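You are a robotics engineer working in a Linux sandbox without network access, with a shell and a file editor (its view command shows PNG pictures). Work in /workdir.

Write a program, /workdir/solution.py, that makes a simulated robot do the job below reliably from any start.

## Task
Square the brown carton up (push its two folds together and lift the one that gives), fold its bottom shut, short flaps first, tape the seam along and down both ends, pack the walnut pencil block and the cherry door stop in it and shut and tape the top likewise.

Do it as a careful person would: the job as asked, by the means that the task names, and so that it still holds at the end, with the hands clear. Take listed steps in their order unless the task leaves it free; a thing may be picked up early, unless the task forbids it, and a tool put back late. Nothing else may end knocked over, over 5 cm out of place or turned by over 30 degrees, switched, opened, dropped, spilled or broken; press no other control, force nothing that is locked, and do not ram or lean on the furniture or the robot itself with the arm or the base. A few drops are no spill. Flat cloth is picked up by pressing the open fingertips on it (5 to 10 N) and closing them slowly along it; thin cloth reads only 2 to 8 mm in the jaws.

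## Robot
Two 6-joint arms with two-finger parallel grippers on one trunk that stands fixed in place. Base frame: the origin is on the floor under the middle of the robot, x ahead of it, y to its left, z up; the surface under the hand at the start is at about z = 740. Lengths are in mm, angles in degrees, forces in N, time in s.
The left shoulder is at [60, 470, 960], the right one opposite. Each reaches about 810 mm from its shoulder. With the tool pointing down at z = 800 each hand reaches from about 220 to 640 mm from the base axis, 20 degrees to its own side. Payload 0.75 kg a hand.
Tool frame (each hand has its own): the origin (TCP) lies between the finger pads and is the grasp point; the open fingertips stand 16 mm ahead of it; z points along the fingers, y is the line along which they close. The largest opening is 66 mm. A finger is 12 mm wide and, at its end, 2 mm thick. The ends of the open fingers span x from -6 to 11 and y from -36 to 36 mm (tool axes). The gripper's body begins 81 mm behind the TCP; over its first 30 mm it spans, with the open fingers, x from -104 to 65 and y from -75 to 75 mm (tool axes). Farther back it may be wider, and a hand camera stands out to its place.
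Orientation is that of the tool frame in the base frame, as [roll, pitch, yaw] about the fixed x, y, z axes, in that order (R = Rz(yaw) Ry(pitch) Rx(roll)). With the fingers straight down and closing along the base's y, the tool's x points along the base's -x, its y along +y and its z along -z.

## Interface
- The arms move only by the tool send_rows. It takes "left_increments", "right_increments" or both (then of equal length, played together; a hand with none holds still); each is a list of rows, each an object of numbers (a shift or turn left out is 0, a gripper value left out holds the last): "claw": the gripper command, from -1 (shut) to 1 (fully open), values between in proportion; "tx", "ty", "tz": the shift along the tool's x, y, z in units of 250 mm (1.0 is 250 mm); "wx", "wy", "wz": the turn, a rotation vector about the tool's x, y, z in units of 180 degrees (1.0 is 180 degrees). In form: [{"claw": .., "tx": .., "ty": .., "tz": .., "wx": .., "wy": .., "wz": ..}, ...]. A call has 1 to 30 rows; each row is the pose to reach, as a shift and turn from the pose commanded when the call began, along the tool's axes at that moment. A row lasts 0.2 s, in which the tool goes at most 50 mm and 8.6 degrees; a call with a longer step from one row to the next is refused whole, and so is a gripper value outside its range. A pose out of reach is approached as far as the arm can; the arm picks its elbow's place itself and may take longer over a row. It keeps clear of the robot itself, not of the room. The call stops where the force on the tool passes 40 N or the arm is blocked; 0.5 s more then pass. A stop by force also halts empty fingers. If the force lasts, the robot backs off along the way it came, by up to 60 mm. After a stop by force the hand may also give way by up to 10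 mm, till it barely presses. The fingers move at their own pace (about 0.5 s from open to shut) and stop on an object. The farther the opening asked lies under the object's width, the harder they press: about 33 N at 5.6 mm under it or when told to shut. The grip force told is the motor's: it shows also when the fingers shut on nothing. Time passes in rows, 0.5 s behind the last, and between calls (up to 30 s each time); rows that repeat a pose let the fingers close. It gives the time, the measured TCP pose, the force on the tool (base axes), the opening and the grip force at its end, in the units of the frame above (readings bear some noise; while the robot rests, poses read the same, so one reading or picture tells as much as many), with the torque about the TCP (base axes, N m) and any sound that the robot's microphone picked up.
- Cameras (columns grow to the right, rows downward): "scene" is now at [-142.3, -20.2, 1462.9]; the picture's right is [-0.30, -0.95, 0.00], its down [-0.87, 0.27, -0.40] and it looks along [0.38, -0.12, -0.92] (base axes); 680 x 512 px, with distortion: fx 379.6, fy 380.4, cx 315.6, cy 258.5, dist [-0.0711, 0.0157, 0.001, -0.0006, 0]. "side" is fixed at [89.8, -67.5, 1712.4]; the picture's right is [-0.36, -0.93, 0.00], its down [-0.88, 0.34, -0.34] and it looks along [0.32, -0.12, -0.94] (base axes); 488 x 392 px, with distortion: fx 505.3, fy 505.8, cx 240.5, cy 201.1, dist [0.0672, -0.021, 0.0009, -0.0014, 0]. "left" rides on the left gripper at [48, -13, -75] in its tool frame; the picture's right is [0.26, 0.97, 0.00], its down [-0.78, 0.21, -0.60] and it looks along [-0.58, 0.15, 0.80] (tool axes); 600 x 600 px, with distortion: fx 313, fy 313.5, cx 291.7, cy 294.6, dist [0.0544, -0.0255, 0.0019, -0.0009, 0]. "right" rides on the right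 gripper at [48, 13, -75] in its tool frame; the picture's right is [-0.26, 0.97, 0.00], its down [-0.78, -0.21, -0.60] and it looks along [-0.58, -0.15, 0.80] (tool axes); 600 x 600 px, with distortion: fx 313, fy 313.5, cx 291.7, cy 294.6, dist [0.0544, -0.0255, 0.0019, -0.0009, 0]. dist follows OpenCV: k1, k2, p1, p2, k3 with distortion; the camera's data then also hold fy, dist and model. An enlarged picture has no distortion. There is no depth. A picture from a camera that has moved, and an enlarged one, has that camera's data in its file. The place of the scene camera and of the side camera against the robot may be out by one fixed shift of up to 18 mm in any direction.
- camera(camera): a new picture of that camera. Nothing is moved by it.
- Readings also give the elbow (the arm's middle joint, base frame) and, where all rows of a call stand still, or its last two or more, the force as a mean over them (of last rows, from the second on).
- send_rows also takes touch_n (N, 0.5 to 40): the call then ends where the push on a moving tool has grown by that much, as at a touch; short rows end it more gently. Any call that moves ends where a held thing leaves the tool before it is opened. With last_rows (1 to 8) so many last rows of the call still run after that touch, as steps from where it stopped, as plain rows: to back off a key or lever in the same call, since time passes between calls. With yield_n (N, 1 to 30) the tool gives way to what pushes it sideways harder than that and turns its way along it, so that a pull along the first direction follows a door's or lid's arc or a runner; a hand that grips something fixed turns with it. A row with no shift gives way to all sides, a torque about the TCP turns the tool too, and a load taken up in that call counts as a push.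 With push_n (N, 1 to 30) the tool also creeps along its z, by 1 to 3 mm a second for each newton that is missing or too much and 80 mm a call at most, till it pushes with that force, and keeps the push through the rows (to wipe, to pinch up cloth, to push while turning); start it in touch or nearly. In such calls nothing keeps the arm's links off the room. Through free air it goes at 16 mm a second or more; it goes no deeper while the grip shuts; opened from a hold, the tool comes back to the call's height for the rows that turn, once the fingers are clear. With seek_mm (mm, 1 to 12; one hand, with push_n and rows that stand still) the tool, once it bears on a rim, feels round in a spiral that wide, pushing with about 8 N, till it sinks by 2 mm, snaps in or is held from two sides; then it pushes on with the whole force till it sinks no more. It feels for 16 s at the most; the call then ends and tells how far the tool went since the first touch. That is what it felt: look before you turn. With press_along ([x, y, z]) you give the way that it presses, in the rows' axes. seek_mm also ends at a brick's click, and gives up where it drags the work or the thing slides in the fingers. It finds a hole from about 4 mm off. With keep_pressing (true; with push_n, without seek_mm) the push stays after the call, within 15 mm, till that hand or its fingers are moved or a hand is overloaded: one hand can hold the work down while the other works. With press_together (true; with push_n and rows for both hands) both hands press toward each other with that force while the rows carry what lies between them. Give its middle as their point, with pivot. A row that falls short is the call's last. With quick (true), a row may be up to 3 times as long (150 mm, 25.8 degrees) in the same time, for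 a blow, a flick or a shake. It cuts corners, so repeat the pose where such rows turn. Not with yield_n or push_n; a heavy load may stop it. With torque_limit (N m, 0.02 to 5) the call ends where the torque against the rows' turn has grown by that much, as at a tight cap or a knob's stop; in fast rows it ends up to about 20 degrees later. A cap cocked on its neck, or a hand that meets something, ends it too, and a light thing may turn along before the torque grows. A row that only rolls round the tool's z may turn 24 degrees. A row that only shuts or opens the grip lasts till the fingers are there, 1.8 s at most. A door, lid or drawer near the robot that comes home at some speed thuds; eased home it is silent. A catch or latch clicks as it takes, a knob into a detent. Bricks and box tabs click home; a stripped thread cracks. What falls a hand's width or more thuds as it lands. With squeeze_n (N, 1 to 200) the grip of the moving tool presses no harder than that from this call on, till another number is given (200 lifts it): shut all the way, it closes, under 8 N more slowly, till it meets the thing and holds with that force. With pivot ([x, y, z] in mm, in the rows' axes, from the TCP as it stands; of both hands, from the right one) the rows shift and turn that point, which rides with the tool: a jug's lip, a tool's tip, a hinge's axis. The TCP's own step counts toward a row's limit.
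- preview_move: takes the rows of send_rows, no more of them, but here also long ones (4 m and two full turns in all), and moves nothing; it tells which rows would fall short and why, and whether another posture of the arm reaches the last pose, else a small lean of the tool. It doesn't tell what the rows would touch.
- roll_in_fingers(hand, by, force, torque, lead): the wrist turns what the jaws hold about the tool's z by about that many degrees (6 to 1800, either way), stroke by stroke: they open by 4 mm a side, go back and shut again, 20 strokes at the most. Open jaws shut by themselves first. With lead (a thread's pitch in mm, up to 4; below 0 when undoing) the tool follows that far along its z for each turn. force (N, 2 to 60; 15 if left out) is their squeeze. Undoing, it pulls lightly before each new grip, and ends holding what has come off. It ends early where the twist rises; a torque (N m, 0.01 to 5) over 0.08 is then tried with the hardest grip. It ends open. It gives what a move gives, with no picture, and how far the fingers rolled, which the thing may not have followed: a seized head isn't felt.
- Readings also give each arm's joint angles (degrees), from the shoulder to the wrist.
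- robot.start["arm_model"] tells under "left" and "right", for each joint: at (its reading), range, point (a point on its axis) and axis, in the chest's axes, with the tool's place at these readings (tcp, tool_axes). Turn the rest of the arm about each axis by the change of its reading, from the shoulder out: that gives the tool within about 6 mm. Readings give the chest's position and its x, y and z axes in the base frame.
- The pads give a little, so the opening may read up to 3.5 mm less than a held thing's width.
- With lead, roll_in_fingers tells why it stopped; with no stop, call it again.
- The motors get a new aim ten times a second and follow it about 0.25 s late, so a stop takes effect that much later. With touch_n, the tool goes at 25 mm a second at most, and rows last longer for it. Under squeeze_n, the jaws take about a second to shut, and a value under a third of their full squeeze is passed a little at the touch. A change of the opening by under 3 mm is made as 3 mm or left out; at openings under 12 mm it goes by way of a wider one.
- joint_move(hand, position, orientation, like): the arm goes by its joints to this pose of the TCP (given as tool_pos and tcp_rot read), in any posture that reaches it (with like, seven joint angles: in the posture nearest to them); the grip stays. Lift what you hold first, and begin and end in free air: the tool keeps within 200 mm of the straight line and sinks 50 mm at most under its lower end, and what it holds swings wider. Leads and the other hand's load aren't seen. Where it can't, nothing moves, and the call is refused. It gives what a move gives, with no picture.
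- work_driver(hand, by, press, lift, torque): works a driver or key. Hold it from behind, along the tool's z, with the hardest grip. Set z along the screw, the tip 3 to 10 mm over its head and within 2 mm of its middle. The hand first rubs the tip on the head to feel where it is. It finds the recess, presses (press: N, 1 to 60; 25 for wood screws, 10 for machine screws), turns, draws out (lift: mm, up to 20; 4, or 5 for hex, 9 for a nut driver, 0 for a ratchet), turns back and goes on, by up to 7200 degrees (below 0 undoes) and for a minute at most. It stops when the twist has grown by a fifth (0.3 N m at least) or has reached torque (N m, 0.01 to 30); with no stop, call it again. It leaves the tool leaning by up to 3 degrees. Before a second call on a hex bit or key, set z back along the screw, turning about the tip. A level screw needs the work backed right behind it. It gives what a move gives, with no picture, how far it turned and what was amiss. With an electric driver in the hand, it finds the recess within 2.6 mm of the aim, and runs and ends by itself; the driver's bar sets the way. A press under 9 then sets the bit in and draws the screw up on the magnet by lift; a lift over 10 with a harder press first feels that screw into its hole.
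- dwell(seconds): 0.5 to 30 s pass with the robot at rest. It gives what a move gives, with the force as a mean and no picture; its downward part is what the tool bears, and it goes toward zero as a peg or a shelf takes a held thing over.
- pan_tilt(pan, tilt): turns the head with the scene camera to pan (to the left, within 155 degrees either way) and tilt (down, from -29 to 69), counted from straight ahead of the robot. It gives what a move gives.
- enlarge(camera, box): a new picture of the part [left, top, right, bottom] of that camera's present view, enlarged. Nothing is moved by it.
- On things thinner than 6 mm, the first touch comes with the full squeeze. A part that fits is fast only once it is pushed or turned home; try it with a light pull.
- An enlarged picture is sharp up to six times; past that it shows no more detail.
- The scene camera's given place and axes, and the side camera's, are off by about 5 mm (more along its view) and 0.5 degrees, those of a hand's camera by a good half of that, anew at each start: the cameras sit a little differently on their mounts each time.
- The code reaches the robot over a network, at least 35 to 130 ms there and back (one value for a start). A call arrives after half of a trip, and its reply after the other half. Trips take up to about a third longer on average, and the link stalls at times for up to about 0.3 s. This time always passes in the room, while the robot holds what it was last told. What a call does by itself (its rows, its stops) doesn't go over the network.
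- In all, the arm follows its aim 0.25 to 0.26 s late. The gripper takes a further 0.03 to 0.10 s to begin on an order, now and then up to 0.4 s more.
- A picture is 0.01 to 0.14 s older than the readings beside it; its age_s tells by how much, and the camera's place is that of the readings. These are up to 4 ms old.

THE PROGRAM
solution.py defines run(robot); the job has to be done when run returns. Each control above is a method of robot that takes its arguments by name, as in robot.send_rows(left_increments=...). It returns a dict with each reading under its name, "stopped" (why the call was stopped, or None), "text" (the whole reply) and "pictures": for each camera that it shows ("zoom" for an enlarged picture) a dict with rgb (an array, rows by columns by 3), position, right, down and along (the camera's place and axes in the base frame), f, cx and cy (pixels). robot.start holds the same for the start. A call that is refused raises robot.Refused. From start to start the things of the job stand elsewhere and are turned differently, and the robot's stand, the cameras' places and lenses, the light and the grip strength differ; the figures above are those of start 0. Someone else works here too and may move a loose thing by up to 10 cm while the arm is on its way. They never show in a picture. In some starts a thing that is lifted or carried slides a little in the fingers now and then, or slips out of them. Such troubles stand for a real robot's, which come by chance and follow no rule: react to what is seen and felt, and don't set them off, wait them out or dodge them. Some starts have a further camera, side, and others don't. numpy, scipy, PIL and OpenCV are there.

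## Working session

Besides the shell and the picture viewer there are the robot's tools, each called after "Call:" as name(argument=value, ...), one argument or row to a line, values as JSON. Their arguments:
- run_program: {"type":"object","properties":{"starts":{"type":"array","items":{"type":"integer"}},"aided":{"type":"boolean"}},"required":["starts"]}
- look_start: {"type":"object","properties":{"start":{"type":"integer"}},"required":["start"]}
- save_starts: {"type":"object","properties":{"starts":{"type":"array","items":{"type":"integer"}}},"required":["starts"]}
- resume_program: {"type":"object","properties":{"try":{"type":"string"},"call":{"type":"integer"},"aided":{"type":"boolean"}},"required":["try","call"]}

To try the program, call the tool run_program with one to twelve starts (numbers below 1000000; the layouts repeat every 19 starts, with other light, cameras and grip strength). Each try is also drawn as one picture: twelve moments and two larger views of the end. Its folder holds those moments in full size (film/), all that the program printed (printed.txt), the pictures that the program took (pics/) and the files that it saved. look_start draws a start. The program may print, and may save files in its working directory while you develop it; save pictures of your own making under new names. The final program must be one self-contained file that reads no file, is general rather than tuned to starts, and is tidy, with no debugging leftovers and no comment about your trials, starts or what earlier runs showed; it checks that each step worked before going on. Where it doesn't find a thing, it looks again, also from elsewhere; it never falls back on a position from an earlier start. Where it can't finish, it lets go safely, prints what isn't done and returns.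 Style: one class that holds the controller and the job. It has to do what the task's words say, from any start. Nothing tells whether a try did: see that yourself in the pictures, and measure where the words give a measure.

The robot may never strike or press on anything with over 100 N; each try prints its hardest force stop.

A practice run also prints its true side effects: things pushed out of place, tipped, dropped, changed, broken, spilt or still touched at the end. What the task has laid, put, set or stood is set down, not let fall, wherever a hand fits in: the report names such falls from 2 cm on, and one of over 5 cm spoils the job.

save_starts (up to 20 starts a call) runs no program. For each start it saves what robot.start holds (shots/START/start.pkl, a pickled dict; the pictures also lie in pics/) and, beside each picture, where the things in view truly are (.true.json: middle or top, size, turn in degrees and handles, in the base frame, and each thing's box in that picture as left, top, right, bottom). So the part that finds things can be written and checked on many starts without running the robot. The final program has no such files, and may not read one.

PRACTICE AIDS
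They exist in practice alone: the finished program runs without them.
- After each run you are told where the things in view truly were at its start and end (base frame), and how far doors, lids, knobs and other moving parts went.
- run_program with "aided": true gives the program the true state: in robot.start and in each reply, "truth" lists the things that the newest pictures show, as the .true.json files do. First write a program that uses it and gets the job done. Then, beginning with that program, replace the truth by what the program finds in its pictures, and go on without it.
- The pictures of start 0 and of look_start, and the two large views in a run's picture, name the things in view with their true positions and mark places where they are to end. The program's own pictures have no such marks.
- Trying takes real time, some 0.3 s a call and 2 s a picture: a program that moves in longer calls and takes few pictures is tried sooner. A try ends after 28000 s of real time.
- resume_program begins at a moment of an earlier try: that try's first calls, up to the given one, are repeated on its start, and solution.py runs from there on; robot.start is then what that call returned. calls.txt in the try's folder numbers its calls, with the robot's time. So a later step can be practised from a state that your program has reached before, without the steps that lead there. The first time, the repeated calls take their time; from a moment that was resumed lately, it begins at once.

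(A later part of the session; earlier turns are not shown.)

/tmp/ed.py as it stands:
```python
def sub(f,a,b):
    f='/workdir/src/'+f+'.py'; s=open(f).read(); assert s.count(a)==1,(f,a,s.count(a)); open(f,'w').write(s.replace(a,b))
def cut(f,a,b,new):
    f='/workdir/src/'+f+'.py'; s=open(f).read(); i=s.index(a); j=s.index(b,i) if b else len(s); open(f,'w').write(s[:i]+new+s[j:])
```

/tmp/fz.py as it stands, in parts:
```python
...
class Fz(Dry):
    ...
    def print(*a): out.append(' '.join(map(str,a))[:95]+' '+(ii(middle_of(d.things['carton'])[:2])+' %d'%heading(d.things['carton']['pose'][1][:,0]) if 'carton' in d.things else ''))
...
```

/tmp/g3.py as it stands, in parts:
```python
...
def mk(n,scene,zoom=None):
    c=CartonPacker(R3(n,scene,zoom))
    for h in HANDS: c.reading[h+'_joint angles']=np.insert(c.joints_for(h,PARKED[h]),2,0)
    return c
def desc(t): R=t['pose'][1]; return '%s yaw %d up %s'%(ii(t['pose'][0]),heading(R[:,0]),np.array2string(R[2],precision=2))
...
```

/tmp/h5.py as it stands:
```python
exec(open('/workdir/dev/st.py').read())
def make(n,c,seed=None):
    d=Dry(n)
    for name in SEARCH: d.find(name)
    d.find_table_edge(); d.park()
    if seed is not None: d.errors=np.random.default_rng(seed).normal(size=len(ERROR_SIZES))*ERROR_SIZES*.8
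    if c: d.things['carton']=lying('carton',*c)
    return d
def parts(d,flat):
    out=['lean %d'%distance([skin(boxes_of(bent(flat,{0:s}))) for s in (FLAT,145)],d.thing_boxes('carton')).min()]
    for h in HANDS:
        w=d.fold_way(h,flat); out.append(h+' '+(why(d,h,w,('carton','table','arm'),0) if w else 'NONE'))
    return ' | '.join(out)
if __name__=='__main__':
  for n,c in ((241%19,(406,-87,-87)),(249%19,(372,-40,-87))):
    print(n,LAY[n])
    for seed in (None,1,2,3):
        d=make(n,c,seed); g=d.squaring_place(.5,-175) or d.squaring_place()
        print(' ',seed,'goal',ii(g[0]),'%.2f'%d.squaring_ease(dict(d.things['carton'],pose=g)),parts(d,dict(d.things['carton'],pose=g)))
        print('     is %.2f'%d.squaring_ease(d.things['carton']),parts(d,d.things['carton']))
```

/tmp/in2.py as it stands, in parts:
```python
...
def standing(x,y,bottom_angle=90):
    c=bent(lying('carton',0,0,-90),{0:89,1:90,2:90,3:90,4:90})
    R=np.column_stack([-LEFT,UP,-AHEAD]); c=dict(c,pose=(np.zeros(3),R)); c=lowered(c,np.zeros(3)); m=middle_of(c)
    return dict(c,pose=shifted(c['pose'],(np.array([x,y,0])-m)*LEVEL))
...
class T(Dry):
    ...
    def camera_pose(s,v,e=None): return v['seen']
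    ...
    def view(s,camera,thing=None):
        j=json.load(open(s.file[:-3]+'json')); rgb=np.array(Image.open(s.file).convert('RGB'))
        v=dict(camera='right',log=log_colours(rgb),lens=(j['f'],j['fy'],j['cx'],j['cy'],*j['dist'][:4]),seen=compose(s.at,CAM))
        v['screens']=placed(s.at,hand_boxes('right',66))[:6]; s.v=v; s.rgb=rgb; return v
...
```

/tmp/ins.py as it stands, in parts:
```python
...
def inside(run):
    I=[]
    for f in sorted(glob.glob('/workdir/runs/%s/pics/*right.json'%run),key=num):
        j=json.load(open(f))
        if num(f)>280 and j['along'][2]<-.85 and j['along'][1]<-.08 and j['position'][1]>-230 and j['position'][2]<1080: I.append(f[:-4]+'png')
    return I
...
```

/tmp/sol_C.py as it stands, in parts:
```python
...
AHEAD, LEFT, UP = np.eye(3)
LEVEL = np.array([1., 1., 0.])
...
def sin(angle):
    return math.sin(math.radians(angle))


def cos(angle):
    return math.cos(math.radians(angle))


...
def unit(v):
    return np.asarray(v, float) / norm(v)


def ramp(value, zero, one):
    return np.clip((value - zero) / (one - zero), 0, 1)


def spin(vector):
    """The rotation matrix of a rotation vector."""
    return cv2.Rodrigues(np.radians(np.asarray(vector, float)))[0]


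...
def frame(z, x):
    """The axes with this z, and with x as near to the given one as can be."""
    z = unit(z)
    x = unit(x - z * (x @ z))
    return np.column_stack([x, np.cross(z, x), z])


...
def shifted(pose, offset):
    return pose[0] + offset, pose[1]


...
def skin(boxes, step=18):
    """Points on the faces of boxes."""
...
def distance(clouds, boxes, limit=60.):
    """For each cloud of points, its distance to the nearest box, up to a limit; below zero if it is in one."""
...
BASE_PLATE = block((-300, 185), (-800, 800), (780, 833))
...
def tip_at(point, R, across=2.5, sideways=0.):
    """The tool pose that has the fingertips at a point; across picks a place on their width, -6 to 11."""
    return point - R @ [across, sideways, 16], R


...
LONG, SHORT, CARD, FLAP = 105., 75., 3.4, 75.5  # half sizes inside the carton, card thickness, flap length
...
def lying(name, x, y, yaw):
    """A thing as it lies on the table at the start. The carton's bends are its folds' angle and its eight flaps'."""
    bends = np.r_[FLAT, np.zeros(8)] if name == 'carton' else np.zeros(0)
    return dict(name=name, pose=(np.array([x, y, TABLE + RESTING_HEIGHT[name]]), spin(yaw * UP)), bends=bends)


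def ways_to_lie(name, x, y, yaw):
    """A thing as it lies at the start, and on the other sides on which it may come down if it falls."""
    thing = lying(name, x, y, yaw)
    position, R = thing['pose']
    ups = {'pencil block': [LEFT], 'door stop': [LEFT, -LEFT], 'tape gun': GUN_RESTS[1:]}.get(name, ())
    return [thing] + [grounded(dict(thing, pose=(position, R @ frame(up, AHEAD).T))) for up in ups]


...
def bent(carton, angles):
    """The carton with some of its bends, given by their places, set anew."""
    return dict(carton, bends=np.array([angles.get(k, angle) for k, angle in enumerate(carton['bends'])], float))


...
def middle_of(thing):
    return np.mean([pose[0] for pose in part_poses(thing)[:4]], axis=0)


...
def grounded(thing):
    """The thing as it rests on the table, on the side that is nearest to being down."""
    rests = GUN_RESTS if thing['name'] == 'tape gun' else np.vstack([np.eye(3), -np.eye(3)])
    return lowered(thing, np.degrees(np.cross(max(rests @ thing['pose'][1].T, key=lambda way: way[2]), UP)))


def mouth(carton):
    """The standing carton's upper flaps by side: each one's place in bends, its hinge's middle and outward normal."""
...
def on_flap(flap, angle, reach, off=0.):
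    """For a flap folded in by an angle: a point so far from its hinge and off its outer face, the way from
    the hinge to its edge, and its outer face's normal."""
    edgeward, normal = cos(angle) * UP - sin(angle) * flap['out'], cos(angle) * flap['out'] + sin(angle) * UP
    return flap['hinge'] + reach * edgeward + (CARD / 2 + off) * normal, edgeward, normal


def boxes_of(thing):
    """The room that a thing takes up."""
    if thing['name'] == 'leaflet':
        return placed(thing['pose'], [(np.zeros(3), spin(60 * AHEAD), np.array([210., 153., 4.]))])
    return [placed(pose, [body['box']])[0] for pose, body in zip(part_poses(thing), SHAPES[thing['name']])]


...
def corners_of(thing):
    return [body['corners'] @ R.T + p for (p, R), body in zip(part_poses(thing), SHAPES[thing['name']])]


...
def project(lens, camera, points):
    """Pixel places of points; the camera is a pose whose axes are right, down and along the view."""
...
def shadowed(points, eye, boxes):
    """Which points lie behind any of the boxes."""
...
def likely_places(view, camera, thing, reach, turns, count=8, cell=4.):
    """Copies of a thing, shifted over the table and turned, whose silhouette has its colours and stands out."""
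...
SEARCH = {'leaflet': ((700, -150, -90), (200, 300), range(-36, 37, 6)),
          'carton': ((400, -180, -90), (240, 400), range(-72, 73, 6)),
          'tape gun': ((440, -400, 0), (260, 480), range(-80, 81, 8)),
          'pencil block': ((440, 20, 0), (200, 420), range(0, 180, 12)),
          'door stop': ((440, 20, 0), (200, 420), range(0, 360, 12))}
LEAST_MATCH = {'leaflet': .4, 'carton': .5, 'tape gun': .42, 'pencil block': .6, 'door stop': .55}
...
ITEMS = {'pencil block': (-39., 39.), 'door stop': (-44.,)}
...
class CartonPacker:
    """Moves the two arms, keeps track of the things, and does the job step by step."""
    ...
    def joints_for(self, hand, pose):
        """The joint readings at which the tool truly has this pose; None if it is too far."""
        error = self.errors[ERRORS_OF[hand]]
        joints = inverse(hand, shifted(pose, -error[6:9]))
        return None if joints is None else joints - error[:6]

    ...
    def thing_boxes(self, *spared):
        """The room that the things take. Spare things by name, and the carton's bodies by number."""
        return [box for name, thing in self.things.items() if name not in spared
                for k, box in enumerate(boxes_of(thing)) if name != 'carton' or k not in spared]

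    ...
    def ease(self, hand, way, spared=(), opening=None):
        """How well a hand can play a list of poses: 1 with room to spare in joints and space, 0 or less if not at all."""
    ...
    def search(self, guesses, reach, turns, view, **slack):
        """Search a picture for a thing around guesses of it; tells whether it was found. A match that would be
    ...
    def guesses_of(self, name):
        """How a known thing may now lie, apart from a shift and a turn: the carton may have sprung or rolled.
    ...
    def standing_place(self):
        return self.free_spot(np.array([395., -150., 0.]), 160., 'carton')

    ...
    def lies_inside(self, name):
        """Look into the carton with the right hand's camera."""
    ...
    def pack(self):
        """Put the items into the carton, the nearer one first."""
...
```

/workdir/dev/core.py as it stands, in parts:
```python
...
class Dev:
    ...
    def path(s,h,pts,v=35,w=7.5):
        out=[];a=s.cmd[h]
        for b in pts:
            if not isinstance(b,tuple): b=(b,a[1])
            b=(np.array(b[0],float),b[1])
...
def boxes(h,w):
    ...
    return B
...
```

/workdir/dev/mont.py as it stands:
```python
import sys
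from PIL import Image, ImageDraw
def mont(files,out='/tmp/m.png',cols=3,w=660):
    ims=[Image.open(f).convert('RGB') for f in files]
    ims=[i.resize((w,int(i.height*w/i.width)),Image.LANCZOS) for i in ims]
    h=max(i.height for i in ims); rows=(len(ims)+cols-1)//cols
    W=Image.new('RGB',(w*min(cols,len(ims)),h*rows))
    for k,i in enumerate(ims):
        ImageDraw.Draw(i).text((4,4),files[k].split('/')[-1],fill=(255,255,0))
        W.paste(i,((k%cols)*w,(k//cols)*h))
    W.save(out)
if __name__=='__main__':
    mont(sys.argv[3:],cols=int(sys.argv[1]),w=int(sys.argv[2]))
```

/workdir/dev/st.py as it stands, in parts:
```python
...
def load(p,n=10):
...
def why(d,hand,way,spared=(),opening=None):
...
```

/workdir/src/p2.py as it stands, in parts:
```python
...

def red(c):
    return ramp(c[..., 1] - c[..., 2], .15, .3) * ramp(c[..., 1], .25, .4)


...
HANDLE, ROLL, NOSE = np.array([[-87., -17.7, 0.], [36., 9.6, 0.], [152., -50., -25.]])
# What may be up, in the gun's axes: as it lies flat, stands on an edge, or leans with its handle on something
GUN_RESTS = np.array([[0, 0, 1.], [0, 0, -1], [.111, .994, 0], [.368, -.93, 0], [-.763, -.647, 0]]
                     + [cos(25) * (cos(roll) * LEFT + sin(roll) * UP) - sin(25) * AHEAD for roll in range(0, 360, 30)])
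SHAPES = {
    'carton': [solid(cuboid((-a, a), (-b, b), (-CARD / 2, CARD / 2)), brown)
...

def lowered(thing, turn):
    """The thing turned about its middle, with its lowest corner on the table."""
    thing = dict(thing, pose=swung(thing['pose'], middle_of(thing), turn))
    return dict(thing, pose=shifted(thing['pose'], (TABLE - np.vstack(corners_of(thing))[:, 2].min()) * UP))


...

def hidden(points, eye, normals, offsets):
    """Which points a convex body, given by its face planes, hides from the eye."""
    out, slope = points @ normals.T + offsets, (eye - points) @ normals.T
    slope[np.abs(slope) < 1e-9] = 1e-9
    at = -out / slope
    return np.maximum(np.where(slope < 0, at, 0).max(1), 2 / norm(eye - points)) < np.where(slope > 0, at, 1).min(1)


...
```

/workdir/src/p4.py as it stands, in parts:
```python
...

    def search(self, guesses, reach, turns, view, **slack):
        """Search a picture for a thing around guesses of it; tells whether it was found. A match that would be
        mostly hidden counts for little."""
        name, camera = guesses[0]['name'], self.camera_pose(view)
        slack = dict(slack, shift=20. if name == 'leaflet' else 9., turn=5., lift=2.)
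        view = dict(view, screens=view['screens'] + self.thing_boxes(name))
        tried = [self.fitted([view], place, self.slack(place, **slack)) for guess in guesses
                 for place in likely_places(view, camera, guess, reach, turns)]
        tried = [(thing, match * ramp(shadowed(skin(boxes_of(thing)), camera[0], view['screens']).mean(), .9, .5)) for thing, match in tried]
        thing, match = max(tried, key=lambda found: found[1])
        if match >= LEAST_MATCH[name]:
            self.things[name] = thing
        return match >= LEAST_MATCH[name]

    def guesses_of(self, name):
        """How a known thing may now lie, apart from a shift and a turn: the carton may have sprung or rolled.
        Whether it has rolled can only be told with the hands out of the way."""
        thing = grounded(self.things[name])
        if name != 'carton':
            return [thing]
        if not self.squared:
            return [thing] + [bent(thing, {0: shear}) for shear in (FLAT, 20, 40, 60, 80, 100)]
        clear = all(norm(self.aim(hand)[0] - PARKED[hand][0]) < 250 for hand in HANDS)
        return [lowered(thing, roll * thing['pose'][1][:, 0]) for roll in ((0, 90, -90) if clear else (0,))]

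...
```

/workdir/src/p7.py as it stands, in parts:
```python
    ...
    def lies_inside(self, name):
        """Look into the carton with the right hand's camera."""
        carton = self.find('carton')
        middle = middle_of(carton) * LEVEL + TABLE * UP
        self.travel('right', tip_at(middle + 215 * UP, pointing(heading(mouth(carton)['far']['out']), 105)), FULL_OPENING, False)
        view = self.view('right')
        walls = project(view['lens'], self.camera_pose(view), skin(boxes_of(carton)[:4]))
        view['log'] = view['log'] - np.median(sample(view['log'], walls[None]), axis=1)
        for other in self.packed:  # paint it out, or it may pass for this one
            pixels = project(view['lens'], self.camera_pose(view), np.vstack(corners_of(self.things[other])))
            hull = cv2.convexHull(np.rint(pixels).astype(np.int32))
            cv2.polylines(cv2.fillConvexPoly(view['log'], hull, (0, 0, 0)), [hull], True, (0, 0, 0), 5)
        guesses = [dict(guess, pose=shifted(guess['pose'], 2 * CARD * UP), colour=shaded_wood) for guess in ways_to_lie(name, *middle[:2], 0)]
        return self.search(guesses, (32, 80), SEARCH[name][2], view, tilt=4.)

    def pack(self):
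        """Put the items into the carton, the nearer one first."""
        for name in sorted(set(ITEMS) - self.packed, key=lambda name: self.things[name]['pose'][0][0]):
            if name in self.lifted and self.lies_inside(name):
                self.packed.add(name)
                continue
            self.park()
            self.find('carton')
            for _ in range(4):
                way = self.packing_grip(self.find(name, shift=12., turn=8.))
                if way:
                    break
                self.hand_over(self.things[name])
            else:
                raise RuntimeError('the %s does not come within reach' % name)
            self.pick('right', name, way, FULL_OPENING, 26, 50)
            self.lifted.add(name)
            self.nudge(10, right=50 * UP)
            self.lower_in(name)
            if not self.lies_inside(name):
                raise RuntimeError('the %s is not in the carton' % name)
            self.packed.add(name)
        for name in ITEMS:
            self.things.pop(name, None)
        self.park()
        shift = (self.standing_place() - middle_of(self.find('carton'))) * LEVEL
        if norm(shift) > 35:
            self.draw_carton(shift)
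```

View /tmp/m.png

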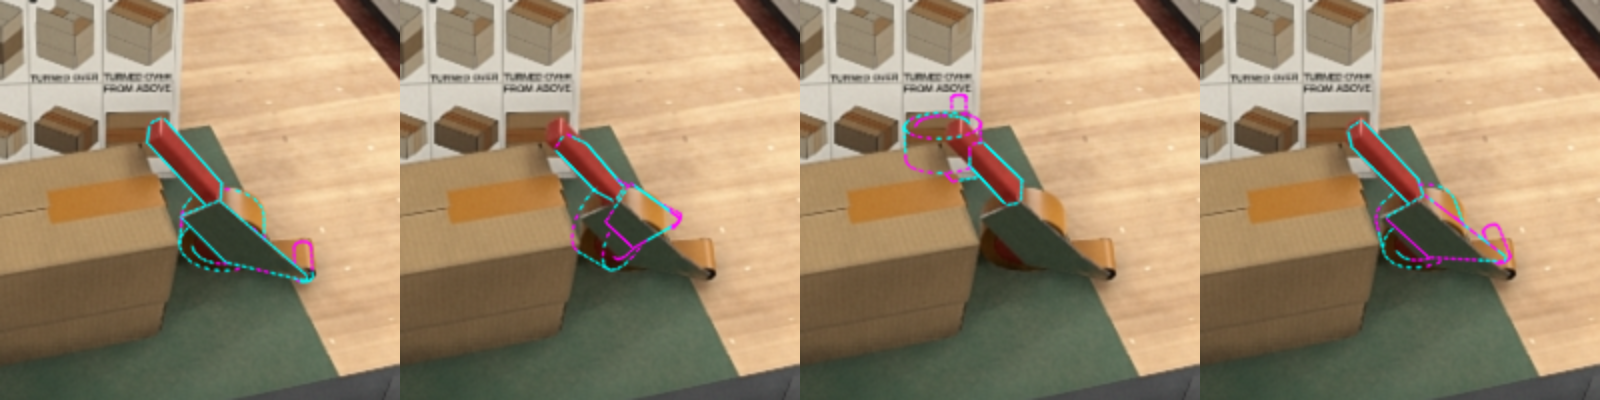

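```bash
cd /workdir; cat > /tmp/in3.py <<'EOF'
exec(open('/tmp/in2.py').read().split("if __name__")[0])
def stats(d,name):
    th=d.things[name]; v=d.v; px=project(v['lens'],v['seen'],np.vstack(corners_of(th))); m=np.zeros(v['log'].shape[:2],np.uint8)
    cv2.fillConvexPoly(m,cv2.convexHull(np.rint(px).astype(np.int32)),1); m=cv2.erode(m,np.ones((5,5)))>0
    L=cv2.GaussianBlur(v['log'],(0,0),2)[m]; idx=L[:,1]-.55*L[:,2]
    return 'q25 %.2f med %.2f gb %.2f br %.2f'%(np.percentile(idx,25),np.median(idx),np.median(L[:,2]),np.median(L[:,0]))
def one(d,f,name):
    d.file=f; d.best=0; keep=LEAST_MATCH[name]; LEAST_MATCH[name]=0.01; d.lies_inside(name); LEAST_MATCH[name]=keep
    return '%s m %.2f %s'%(name[:4],d.best,stats(d,name))
for r in sys.argv[1:]:
    I=inside(r)
    if not I: continue
    first='pencil block' if r[-3:] in('253','257') else 'door stop'; second=[n for n in ITEMS if n!=first][0]
    if r[:3]=='119':
        d=mk(I[0]); a=[(one(d,I[0],n),d.best,n) for n in ITEMS]; first=max(a,key=lambda t:t[1])[2]; second=[n for n in ITEMS if n!=first][0]
    d=mk(I[0]); a=one(d,I[0],first); d.packed={first}
    if r[-3:]=='261': d.packed=set()
    print(r[-3:],'+',a,'| -',one(d,I[0],second),'| +' ,one(d,I[-1],second) if len(I)>1 else '',flush=True)
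EOF
cat > /tmp/g5.py <<'EOF'
exec(open('/tmp/g3.py').read())
P='/workdir/runs/120_start254/pics/'
for seed in eval(sys.argv[1]):
    c=mk(7,P+'418_scene.png'); rng=np.random.default_rng(seed); sh=np.array([17.,9,0])+rng.normal(size=3)*[4,4,4]; c.errors[30:33]=sh
    c.things={k:dict(t,pose=shifted(t['pose'],sh*LEVEL)) for k,t in pickle.load(open('/tmp/t254.pkl','rb')).items()}; c.things['tape gun']=lying('tape gun',450,-450,0)
    t0=time.time(); v=c.view('scene'); ok=c.search(ways_to_lie('tape gun',*SEARCH['tape gun'][0]),SEARCH['tape gun'][1],range(0,360,12),v,shift=12.,turn=6.)
    print(seed,ok,desc(c.things['tape gun']),'%.0fs'%(time.time()-t0),flush=True)
EOF
(python3 /tmp/g5.py 'range(6)' > /tmp/o1.txt 2>&1 &); timeout 400 python3 /tmp/in3.py 120_start{261,252,253,255,256,257,258,260,266,268,270}; cat /tmp/o1.txt
```

```text
261 + door m 0.57 q25 0.02 med 0.09 gb 0.19 br -1.02 | - penc m 0.47 q25 0.00 med 0.05 gb 0.23 br -0.89 | + penc m 0.84 q25 0.10 med 0.11 gb -0.09 br -0.04
252 + door m 0.72 q25 0.19 med 0.20 gb 0.16 br -0.05 | - penc m 0.64 q25 0.00 med 0.07 gb 0.09 br 0.05 | + penc m 0.82 q25 0.11 med 0.12 gb -0.04 br -0.31
253 + penc m 0.94 q25 0.11 med 0.12 gb -0.06 br -0.08 | - door m 0.58 q25 0.08 med 0.14 gb 0.06 br -0.96 | + door m 0.95 q25 0.18 med 0.19 gb 0.16 br 0.28
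255 + door m 0.95 q25 0.18 med 0.20 gb 0.14 br 0.03 | - penc m 0.42 q25 0.00 med 0.03 gb 0.23 br -0.90 | + 
256 + door m 0.96 q25 0.20 med 0.21 gb 0.12 br 0.12 | - penc m 0.16 q25 0.00 med 0.01 gb 0.21 br -0.57 | + penc m 0.79 q25 0.10 med 0.11 gb -0.07 br -0.15
257 + penc m 0.94 q25 0.10 med 0.11 gb -0.07 br -0.22 | - door m 0.19 q25 -0.00 med 0.00 gb 0.22 br -0.90 | + door m 0.95 q25 0.20 med 0.21 gb 0.13 br -0.39
258 + door m 0.97 q25 0.20 med 0.20 gb 0.09 br 0.02 | - penc m 0.18 q25 -0.00 med 0.00 gb 0.01 br -0.22 | + penc m 0.93 q25 0.11 med 0.11 gb -0.07 br -0.22
260 + door m 0.93 q25 0.20 med 0.21 gb 0.11 br -0.10 | - penc m 0.30 q25 -0.00 med 0.00 gb 0.03 br -0.13 | + penc m 0.83 q25 0.10 med 0.12 gb -0.08 br -0.41
266 + door m 0.90 q25 0.19 med 0.21 gb 0.13 br 0.01 | - penc m 0.47 q25 -0.00 med 0.01 gb 0.03 br -0.15 | + penc m 0.84 q25 0.10 med 0.12 gb -0.05 br -0.34
268 + door m 0.95 q25 0.19 med 0.20 gb 0.08 br 0.04 | - penc m 0.34 q25 -0.00 med 0.00 gb 0.01 br -0.18 | + penc m 0.80 q25 0.10 med 0.11 gb -0.07 br -0.25
270 + door m 0.96 q25 0.20 med 0.21 gb 0.12 br 0.02 | - penc m 0.23 q25 0.00 med 0.01 gb 0.04 br -0.09 | + penc m 0.91 q25 0.11 med 0.12 gb -0.05 br -0.38
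0 True [559,-295,824] yaw 0 up [-0.37  0.09  0.92] 17s
```

```bash
cat /tmp/o1.txt; cd /workdir; cp -r src /tmp/src_bak_121; cat > /tmp/e2.py <<'EOF'
import sys; sys.path.insert(0,'/tmp')
from ed import *
sub('p2','''def red(c):''','''def shaded_walnut(c):
    return ramp(c[..., 1] - .55 * c[..., 2], .04, .08) * ramp(c[..., 2], .12, .04)


def shaded_cherry(c):
    return ramp(c[..., 1] - .55 * c[..., 2], .12, .16)


def red(c):''')
sub('p2','''def hidden(points, eye, normals, offsets):''','''def silhouette(view, camera, item):
    """Which pixels of a picture a convex thing covers."""
    hull = cv2.convexHull(np.rint(project(view['lens'], camera, np.vstack(corners_of(item)))).astype(np.int32))
    return cv2.fillConvexPoly(np.zeros(view['log'].shape[:2], np.uint8), hull, 1)


def hidden(points, eye, normals, offsets):''')
sub('p2','''def lowered(thing, turn):''','''def leans(thing):
    return thing['name'] == 'tape gun' and (GUN_RESTS @ thing['pose'][1][2]).argmax() >= len(FREE_RESTS)


def lowered(thing, turn):''')
cut('p2',"# What may be up, in the gun's axes","SHAPES = {",'''# What may be up, in the gun's axes: as it lies flat or stands on an edge, and also as it leans with its handle on something
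FREE_RESTS = [[0, 0, 1.], [0, 0, -1], [.111, .994, 0], [.368, -.93, 0], [-.763, -.647, 0]]
GUN_RESTS = np.array(FREE_RESTS + [cos(25) * (cos(roll) * LEFT + sin(roll) * UP) - sin(25) * AHEAD for roll in range(0, 360, 30)])
''')
cut('p4','    def search(self, guesses','    def guesses_of(','''    def credit(self, thing, view):
        """How far a match counts: little if the thing would be mostly hidden, lean on nothing, or lack the colour
        that is asked to fill it."""
        cloud, camera = skin(boxes_of(thing)), self.camera_pose(view)
        credit = ramp(shadowed(cloud, camera[0], view['screens']).mean(), .9, .5)
        if leans(thing):
            credit *= .5 + .5 * ramp(distance([cloud], self.thing_boxes(thing['name']) + [BASE_PLATE])[0], 30, 12)
        if 'fill' in thing:
            covered = silhouette(view, camera, thing)
            credit *= ramp((thing['fill'](cv2.blur(view['log'], (7, 7))) * covered).sum() / max(1, covered.sum()), .4, .7)
        return credit

    def search(self, guesses, reach, turns, view, **slack):
        """Search a picture for a thing around guesses of it; tells whether it was found. The gun's outline is
        easily mistaken, so its best fits are tried again, turned a little."""
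        name, camera = guesses[0]['name'], self.camera_pose(view)
        slack = dict(slack, shift=20. if name == 'leaflet' else 9., turn=5., lift=2.)
        view = dict(view, screens=view['screens'] + self.thing_boxes(name))

        def ranked(places):
            fits = [self.fitted([view], place, self.slack(place, **slack)) for place in places]
            return sorted(((thing, match * self.credit(thing, view)) for thing, match in fits), key=lambda found: -found[1])

        tried = ranked(place for guess in guesses for place in likely_places(view, camera, guess, reach, turns))
        for count in (12, 4) if name == 'tape gun' and len(guesses) > 1 else ():
            tried = ranked(lowered(grounded(thing), turn * UP) for thing, _ in tried[:count] for turn in (-24, -12, 0, 12, 24))
        thing, match = tried[0]
        if match >= LEAST_MATCH[name]:
            self.things[name] = thing
        return match >= LEAST_MATCH[name]

''')
cut('p7',"        for other in self.packed:  # paint","    def pack(self):",'''        for other in self.packed:  # paint it out, or it may pass for this one
            view['log'][cv2.dilate(silhouette(view, self.camera_pose(view), self.things[other]), np.ones((5, 5))) > 0] = 0
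        fill = shaded_walnut if name == 'pencil block' else shaded_cherry  # a deep shadow has the edges of either
        guesses = [dict(guess, pose=shifted(guess['pose'], 2 * CARD * UP), colour=shaded_wood, fill=fill)
                   for guess in ways_to_lie(name, *middle[:2], 0)]
        return self.search(guesses, (32, 80), SEARCH[name][2], view, tilt=4.)

''')
EOF
python3 /tmp/e2.py
cat > /tmp/in4.py <<'EOF'
exec(open('/tmp/in2.py').read().split("if __name__")[0])
class U(T):
    def fitted(s,*a): r=CartonPacker.fitted(s,*a); s.m[id(r[0])]=r; return r
    def credit(s,th,v):
        c=CartonPacker.credit(s,th,v); m=s.m[id(th)][1]
        if m*c>s.best: s.best=m*c; s.c=c
        return c
def one(d,f,name):
    d.file=f; d.best=0; d.c=0; d.m={}; ok=d.lies_inside(name); return ok,'%s %.2f(%.1f)'%(name[:4],d.best,d.c)
for r in sys.argv[1:]:
    I=inside(r)
    if not I: continue
    d=U(10); d.things={'carton':standing(380,-145)}; out=[]
    for f in I:
        res={n:one(d,f,n) for n in ITEMS if n not in d.packed}; out.append(os.path.basename(f)[:3]+': '+' '.join(('+' if ok else '-')+t for ok,t in res.values()))
        d.packed|={n for n in res if res[n][0]}
        if len(d.packed)==1 and len(res)==2: n=(set(ITEMS)-d.packed).pop(); ok,t=one(d,f,n); out.append(('+' if ok else '-')+t)
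    print(r[-3:],' | '.join(out),flush=True)
EOF
(python3 /tmp/g5.py 'range(6)' > /tmp/o1.txt 2>&1 &); timeout 500 python3 /tmp/in4.py 120_start{261,252,253,257,260,266,270} 119_start{240,242,243,244,245,246,247,248,250,251}; cat /tmp/o1.txt
```

```text
0 True [559,-295,824] yaw 0 up [-0.37  0.09  0.92] 17s
1 True [559,-290,824] yaw 0 up [-0.37  0.09  0.92] 16s
2 True [556,-295,824] yaw 0 up [-0.37  0.09  0.92] 18s
3 True [441,-339,823] yaw -111 up [-0.74 -0.67  0.02] 25s
4 True [560,-298,820] yaw 0 up [-0.38 -0.01  0.93] 25s
5 True [552,-298,824] yaw 0 up [-0.37  0.08  0.92] 24s
261 632: -penc 0.00(0.0) -door 0.00(0.0) | 680: +penc 0.84(1.0) -door 0.00(0.0) | -door 0.00(0.0)
252 641: -penc 0.00(0.0) +door 0.72(1.0) | -penc 0.00(0.0) | 718: +penc 0.86(1.0)
253 661: +penc 0.94(1.0) -door 0.08(0.1) | -door 0.08(0.1) | 713: +door 0.95(1.0)
257 619: +penc 0.94(1.0) -door 0.00(0.0) | -door 0.00(0.0) | 671: +door 0.92(1.0)
260 656: -penc 0.00(0.0) +door 0.93(1.0) | -penc 0.00(0.0) | 702: +penc 0.88(1.0)
266 608: -penc 0.00(0.0) +door 0.90(1.0) | -penc 0.00(0.0) | 653: +penc 0.82(1.0)
270 657: -penc 0.00(0.0) +door 0.96(1.0) | -penc 0.00(0.0) | 696: -penc 0.00(0.0) | 724: +penc 0.93(1.0)
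240 620: -penc 0.00(0.0) +door 0.95(1.0) | -penc 0.00(0.0) | 668: +penc 0.91(1.0)
242 613: -penc 0.00(0.0) +door 0.91(1.0) | -penc 0.00(0.0) | 658: +penc 0.86(1.0)
243 704: -penc 0.00(0.0) +door 0.93(1.0) | -penc 0.00(0.0) | 753: +penc 0.85(1.0)
244 672: -penc 0.00(0.0) +door 0.96(1.0) | -penc 0.00(0.0) | 712: -penc 0.00(0.0) | 740: +penc 0.97(1.0)
245 674: -penc 0.00(0.0) +door 0.96(1.0) | -penc 0.00(0.0) | 720: +penc 0.89(1.0)
246 596: -penc 0.00(0.0) +door 0.94(1.0) | -penc 0.00(0.0) | 643: +penc 0.85(1.0)
247 611: -penc 0.00(0.0) +door 0.94(1.0) | -penc 0.00(0.0) | 680: +penc 0.78(1.0)
248 646: -penc 0.00(0.0) +door 0.70(1.0) | -penc 0.00(0.0) | 696: +penc 0.95(1.0)
250 830: -penc 0.00(0.0) +door 0.97(1.0) | -penc 0.00(0.0) | 871: -penc 0.00(0.0) | 902: +penc 0.94(1.0)
251 654: -penc 0.00(0.0) +door 0.87(1.0) | -penc 0.00(0.0) | 703: +penc 0.80(1.0)
0 True [555,-296,820] yaw 0 up [-0.4  -0.09  0.91] 36s
1 True [554,-292,820] yaw 0 up [-0.4  -0.09  0.91] 34s
```

```bash
pkill -f g5.py; cd /workdir; cat > /tmp/e3.py <<'EOF'
import sys; sys.path.insert(0,'/tmp')
from ed import *
cut('p4',"        cloud, camera = skin(boxes_of(thing)), self.camera_pose(view)","        if 'fill' in thing:",'''        boxes, camera = boxes_of(thing), self.camera_pose(view)
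        credit = ramp(shadowed(skin(boxes), camera[0], view['screens']).mean(), .9, .5)
        if leans(thing):
            credit *= .5 + .5 * ramp(distance([skin(boxes[:1])], self.thing_boxes(thing['name']) + [BASE_PLATE])[0], 30, 12)
''')
EOF
python3 /tmp/e3.py; cat > /tmp/g5.py <<'EOF'
exec(open('/tmp/g3.py').read())
P='/workdir/runs/120_start254/pics/'
class U(CartonPacker):
    def fitted(s,*a): r=CartonPacker.fitted(s,*a); s.m[id(r[0])]=r; return r
    def credit(s,th,v):
        c=CartonPacker.credit(s,th,v); s.L.append((s.m[id(th)][1]*c,c,th)); return c
CartonPacker0=CartonPacker
for seed in eval(sys.argv[1]):
    c=mk(7,P+'418_scene.png'); c.__class__=U; c.m={}; c.L=[]; rng=np.random.default_rng(seed); sh=np.array([17.,9,0])+rng.normal(size=3)*[4,4,4]; c.errors[30:33]=sh
    c.things={k:dict(t,pose=shifted(t['pose'],sh*LEVEL)) for k,t in pickle.load(open('/tmp/t254.pkl','rb')).items()}; c.things['tape gun']=lying('tape gun',450,-450,0)
    t0=time.time(); v=c.view('scene'); ok=c.search(ways_to_lie('tape gun',*SEARCH['tape gun'][0]),SEARCH['tape gun'][1],range(0,360,12),v,shift=12.,turn=6.)
    print(seed,ok,desc(c.things['tape gun']),'%.0fs'%(time.time()-t0),flush=True)
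    for nm,L in (('first',c.L[:-80]),('second',c.L[-80:-20]),('third',c.L[-20:])):
        for m,cr,th in sorted(L,key=lambda t:-t[0])[:2]: print('   ',nm,'%.2f cr %.2f'%(m,cr),desc(th))
EOF
(python3 /tmp/g5.py '[0,1,2]' > /tmp/o1.txt 2>&1 &); python3 /tmp/g5.py '[4,5,6]'; sleep 2; cat /tmp/o1.txt
```

```text
4 True [435,-332,822] yaw -112 up [-0.74 -0.67  0.01] 39s
    first 0.58 cr 1.00 [435,-332,823] yaw -106 up [-0.75 -0.66 -0.04]
    first 0.55 cr 1.00 [437,-318,836] yaw -69 up [-0.82 -0.56 -0.14]
    second 0.73 cr 1.00 [434,-332,822] yaw -112 up [-0.74 -0.67  0.01]
    second 0.72 cr 1.00 [435,-332,822] yaw -111 up [-0.74 -0.67  0.01]
    third 0.73 cr 1.00 [435,-332,822] yaw -112 up [-0.74 -0.67  0.01]
    third 0.73 cr 1.00 [435,-332,822] yaw -112 up [-0.74 -0.67  0.01]
5 True [428,-333,822] yaw -111 up [-0.75 -0.67  0.02] 39s
    first 0.57 cr 1.00 [429,-332,824] yaw -104 up [-0.76 -0.65 -0.04]
    first 0.56 cr 1.00 [426,-322,835] yaw -74 up [-0.81 -0.55 -0.18]
    second 0.73 cr 1.00 [427,-332,823] yaw -110 up [-0.75 -0.67  0.03]
    second 0.73 cr 1.00 [428,-333,822] yaw -110 up [-0.75 -0.66  0.02]
    third 0.73 cr 1.00 [428,-333,822] yaw -111 up [-0.75 -0.67  0.02]
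    third 0.73 cr 1.00 [428,-333,822] yaw -111 up [-0.75 -0.67  0.02]
6 True [428,-315,823] yaw -109 up [-0.75 -0.66  0.05] 27s
    first 0.58 cr 1.00 [426,-304,835] yaw -73 up [-0.82 -0.56 -0.16]
    first 0.58 cr 0.88 [570,-277,823] yaw -9 up [-0.47 -0.81  0.34]
    second 0.72 cr 1.00 [426,-315,825] yaw -109 up [-0.75 -0.66  0.04]
    second 0.60 cr 1.00 [447,-321,808] yaw -124 up [-0.67 -0.74 -0.07]
    third 0.73 cr 1.00 [428,-315,823] yaw -109 up [-0.75 -0.66  0.05]
    third 0.73 cr 1.00 [428,-315,824] yaw -108 up [-0.76 -0.65  0.05]
0 True [434,-330,823] yaw -111 up [-0.74 -0.67  0.02] 39s
    first 0.58 cr 1.00 [433,-318,835] yaw -71 up [-0.82 -0.55 -0.17]
    first 0.55 cr 1.00 [437,-329,824] yaw -103 up [-0.75 -0.65 -0.04]
    second 0.73 cr 1.00 [434,-330,823] yaw -111 up [-0.74 -0.67  0.02]
    second 0.57 cr 1.00 [436,-330,823] yaw -105 up [-0.75 -0.66 -0.04]
    third 0.73 cr 1.00 [434,-330,823] yaw -111 up [-0.74 -0.67  0.02]
    third 0.73 cr 1.00 [435,-330,822] yaw -111 up [-0.74 -0.67  0.02]
1 True [435,-326,822] yaw -111 up [-0.74 -0.67  0.02] 40s
    first 0.45 cr 1.00 [439,-319,833] yaw -81 up [-0.78 -0.61  0.09]
    first 0.45 cr 0.86 [409,-330,825] yaw -139 up [-0.51 -0.82 -0.27]
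    second 0.73 cr 1.00 [434,-325,823] yaw -111 up [-0.74 -0.67  0.02]
    second 0.57 cr 1.00 [436,-325,824] yaw -104 up [-0.75 -0.66 -0.04]
    third 0.73 cr 1.00 [435,-326,822] yaw -111 up [-0.74 -0.67  0.02]
    third 0.73 cr 1.00 [434,-325,823] yaw -111 up [-0.74 -0.67  0.02]
2 True [430,-329,824] yaw -110 up [-0.75 -0.66  0.03] 27s
    first 0.56 cr 1.00 [427,-325,828] yaw -114 up [-0.76 -0.64  0.12]
    first 0.47 cr 0.69 [577,-290,823] yaw -8 up [-0.47 -0.83  0.31]
    second 0.73 cr 1.00 [430,-329,823] yaw -111 up [-0.74 -0.67  0.03]
    second 0.73 cr 1.00 [431,-329,823] yaw -110 up [-0.75 -0.66  0.02]
    third 0.73 cr 1.00 [430,-329,824] yaw -110 up [-0.75 -0.66  0.03]
    third 0.73 cr 1.00 [432,-330,822] yaw -111 up [-0.75 -0.67  0.02]
```

```bash
cd /workdir; cat > /tmp/sf.py <<'EOF'
exec(open('/tmp/h5.py').read().split("if __name__")[0])
def stand(x,y,yaw=0):
    k=bent(lying('carton',0,0,-90),{0:88}); k=lowered(dict(k,pose=(np.zeros(3),spin(yaw*UP)@np.column_stack([-LEFT,-UP,AHEAD]))),np.zeros(3))
    return dict(k,pose=shifted(k['pose'],(np.array([x,y,0])-middle_of(k))*LEVEL))
d=make(7,None); print(ii(d.standing_place()), LAY[7])
for n in range(19): print(ii(make(n,None).standing_place()[:2]),end=' ')
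print()
for seed in (None,1,2,3,4,5):
    d=make(7,None,seed); row=[]
    for x,y,yaw in ((393,-150,0),(393,-124,0),(393,-110,0),(393,-95,0),(410,-124,0),(375,-124,0),(393,-124,6),(393,-124,-6)):
        d.things['carton']=stand(x,y,yaw); flap=mouth(d.things['carton'])['left']; ahead=unit(np.cross(flap['out'],UP))*np.sign(flap['out'][1])
        def at(lean,angle,back=0.):
            point,edgeward,_=on_flap(flap,angle,42+back,-CARD/2); return tip_at(point+18*ahead,frame(sin(lean)*ahead-cos(lean)*edgeward,-ahead))
        st=[(0,52),(0,)]+[(a,) for a in np.linspace(0,52,7)[1:]]+[(26,),(26,56)]
        E=[(d.ease('right',[at(l,*s) for s in st],('carton',),50),l) for l in (10,15,20,25,5,30,35)]
        row.append('%.2f/%d'%max(E[:5])+('(%.2f/%d)'%max(E) if max(E)!=max(E[:5]) else ''))
        if (x,y,yaw,seed)==(393,-124,0,None):
            for l in (5,15,25,35): print(l,why(d,'right',[at(l,*s) for s in st],('carton',),50),[ii(d.joints_for('right',at(l,*s))) if d.joints_for('right',at(l,*s)) is not None else 'far' for s in (st[0],st[7],st[9])])
    print(seed,*row)
EOF
python3 /tmp/sf.py; grep -n "enlarge\|camera" runs/120_start254/calls.txt | sed -n '45,62p' | cut -c1-50 | tr '\n' ' '
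```

```text
[395,-150,0] {'carton': (461.0, -126.0, -114.0), 'pencil block': (488.0, 200.0, 41.0), 'door stop': (315.0, 141.0, -133.0), 'tape gun': (np.float64(419.7316088482886), np.float64(-484.6462318636976), 7.683063356959382), 'leaflet': (np.float64(684.0566341041957), np.float64(-133.9246914507581), -101.94978057525698)}
[395,-150] [395,-170] [395,-150] [395,-150] [385,-160] [395,-150] [395,-160] [395,-150] [395,-150] [395,-150] [395,-150] [395,-150] [395,-150] [395,-150] [375,-150] [395,-150] [395,-150] [395,-150] [395,-150] 
5 far ['far', '[37,19,102,66,37,-6]', '[44,20,75,16,63,42]']
15 lee [118,24,3,101,19,116] room 60 ['[57,46,27,-13,99,56]', '[41,15,108,74,23,-12]', '[47,15,83,6,52,51]']
25 lee [115,33,21,74,4,106] room 60 ['[60,37,45,-22,86,61]', '[46,13,113,101,9,-36]', '[52,12,90,-9,43,64]']
35 no track leeway 5 jump 271 ['[63,32,57,-32,77,69]', '[52,13,116,-152,10,-139]', '[56,11,95,-29,38,83]']
None 1.00/15 0.69/20 0.23/20 -1.00/25(-1.00/35) 0.57/20 1.00/15 1.00/20 0.26/20
1 1.00/15 1.00/15 0.69/20 -1.00/25(-1.00/35) 0.86/20 1.00/15 1.00/20 0.35/20
2 1.00/15 0.82/20 0.61/20 -1.00/25(-1.00/35) 0.90/20 1.00/15 1.00/20 0.42/20
3 1.00/15 0.84/15 0.63/20 -1.00/25(-1.00/35) 0.82/20 1.00/15 1.00/20 0.26/20
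4 1.00/15 0.87/20 0.31/25 -1.00/25(-1.00/35) 0.46/25 1.00/15 1.00/20 0.29/20
5 1.00/15 0.77/20 0.30/20 -1.00/25(-1.00/35) 0.65/20 1.00/15 1.00/20 0.33/20
101:101 217.6 s camera 104:104 226.0 s camera 107:107 237.0 s camera 110:110 246.7 s camera 113:113 260.1 s camera 116:116 267.7 s camera 120:120 282.0 s camera 122:122 286.5 s camera 125:125 295.9 s enlarge 126:126 300.2 s enlarge 133:133 318.3 s enlarge 147:147 332.0 s enlarge 159:159 352.3 s enlarge 164:164 364.3 s enlarge 177:177 384.6 s enlarge 180:180 387.4 s enlarge 188:188 411.1 s enlarge 191:191 420.9 s enlarge 
```

```bash
cd /workdir; sed -n '192,245p' runs/120_start254/calls.txt | cut -c1-60 | awk '{printf "%s:%s:%s ", $1,$2,substr($4,1,4)}'; echo; L=$(ls runs/120_start254/pics/*.png | awk -F/ '{split($NF,a,"_"); if(a[1]>235 && a[1]<300) print}'); echo $L | tr ' ' '\n' | xargs -n1 basename | tr '\n' ' '; python3 dev/mont.py 5 300 $(echo $L | tr ' ' '\n' | head -15)
```

```text
192:428.8:send 193:435.4:send 194:437.1:send 195:437.9:send 196:438.7:send 197:438.7:enla 198:440.7:send 199:442.2:send 200:443.4:send 201:449.0:send 202:450.3:send 203:451.7:send 204:453.3:send 205:460.0:send 206:461.4:send 207:461.4:enla 208:461.7:enla 209:464.2:send 210:465.4:send 211:465.4:enla 212:468.4:send 213:469.6:send 214:469.6:enla 215:472.4:send 216:473.6:send 217:473.6:enla 218:482.0:send 219:486.6:send 220:487.3:send 221:488.1:send 222:488.8:send 223:488.9:enla 224:490.6:send 225:492.2:send 226:496.4:send 227:498.5:dwel 228:500.2:send 229:501.6:send 230:503.0:send 231:503.0:enla 232:509.2:send 233:509.9:send 234:510.7:send 235:510.8:enla 236:512.5:send 237:513.9:send 238:518.1:send 239:520.1:dwel 240:521.9:send 241:523.3:send 242:524.6:send 243:524.7:enla 244:533.4:send 245:534.2:send 
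242_zoom.png 243_zoom.png 246_zoom.png 249_zoom.png 252_zoom.png 259_zoom.png 267_zoom.png 271_zoom.png 280_zoom.png 290_zoom.png 297_zoom.png 
```

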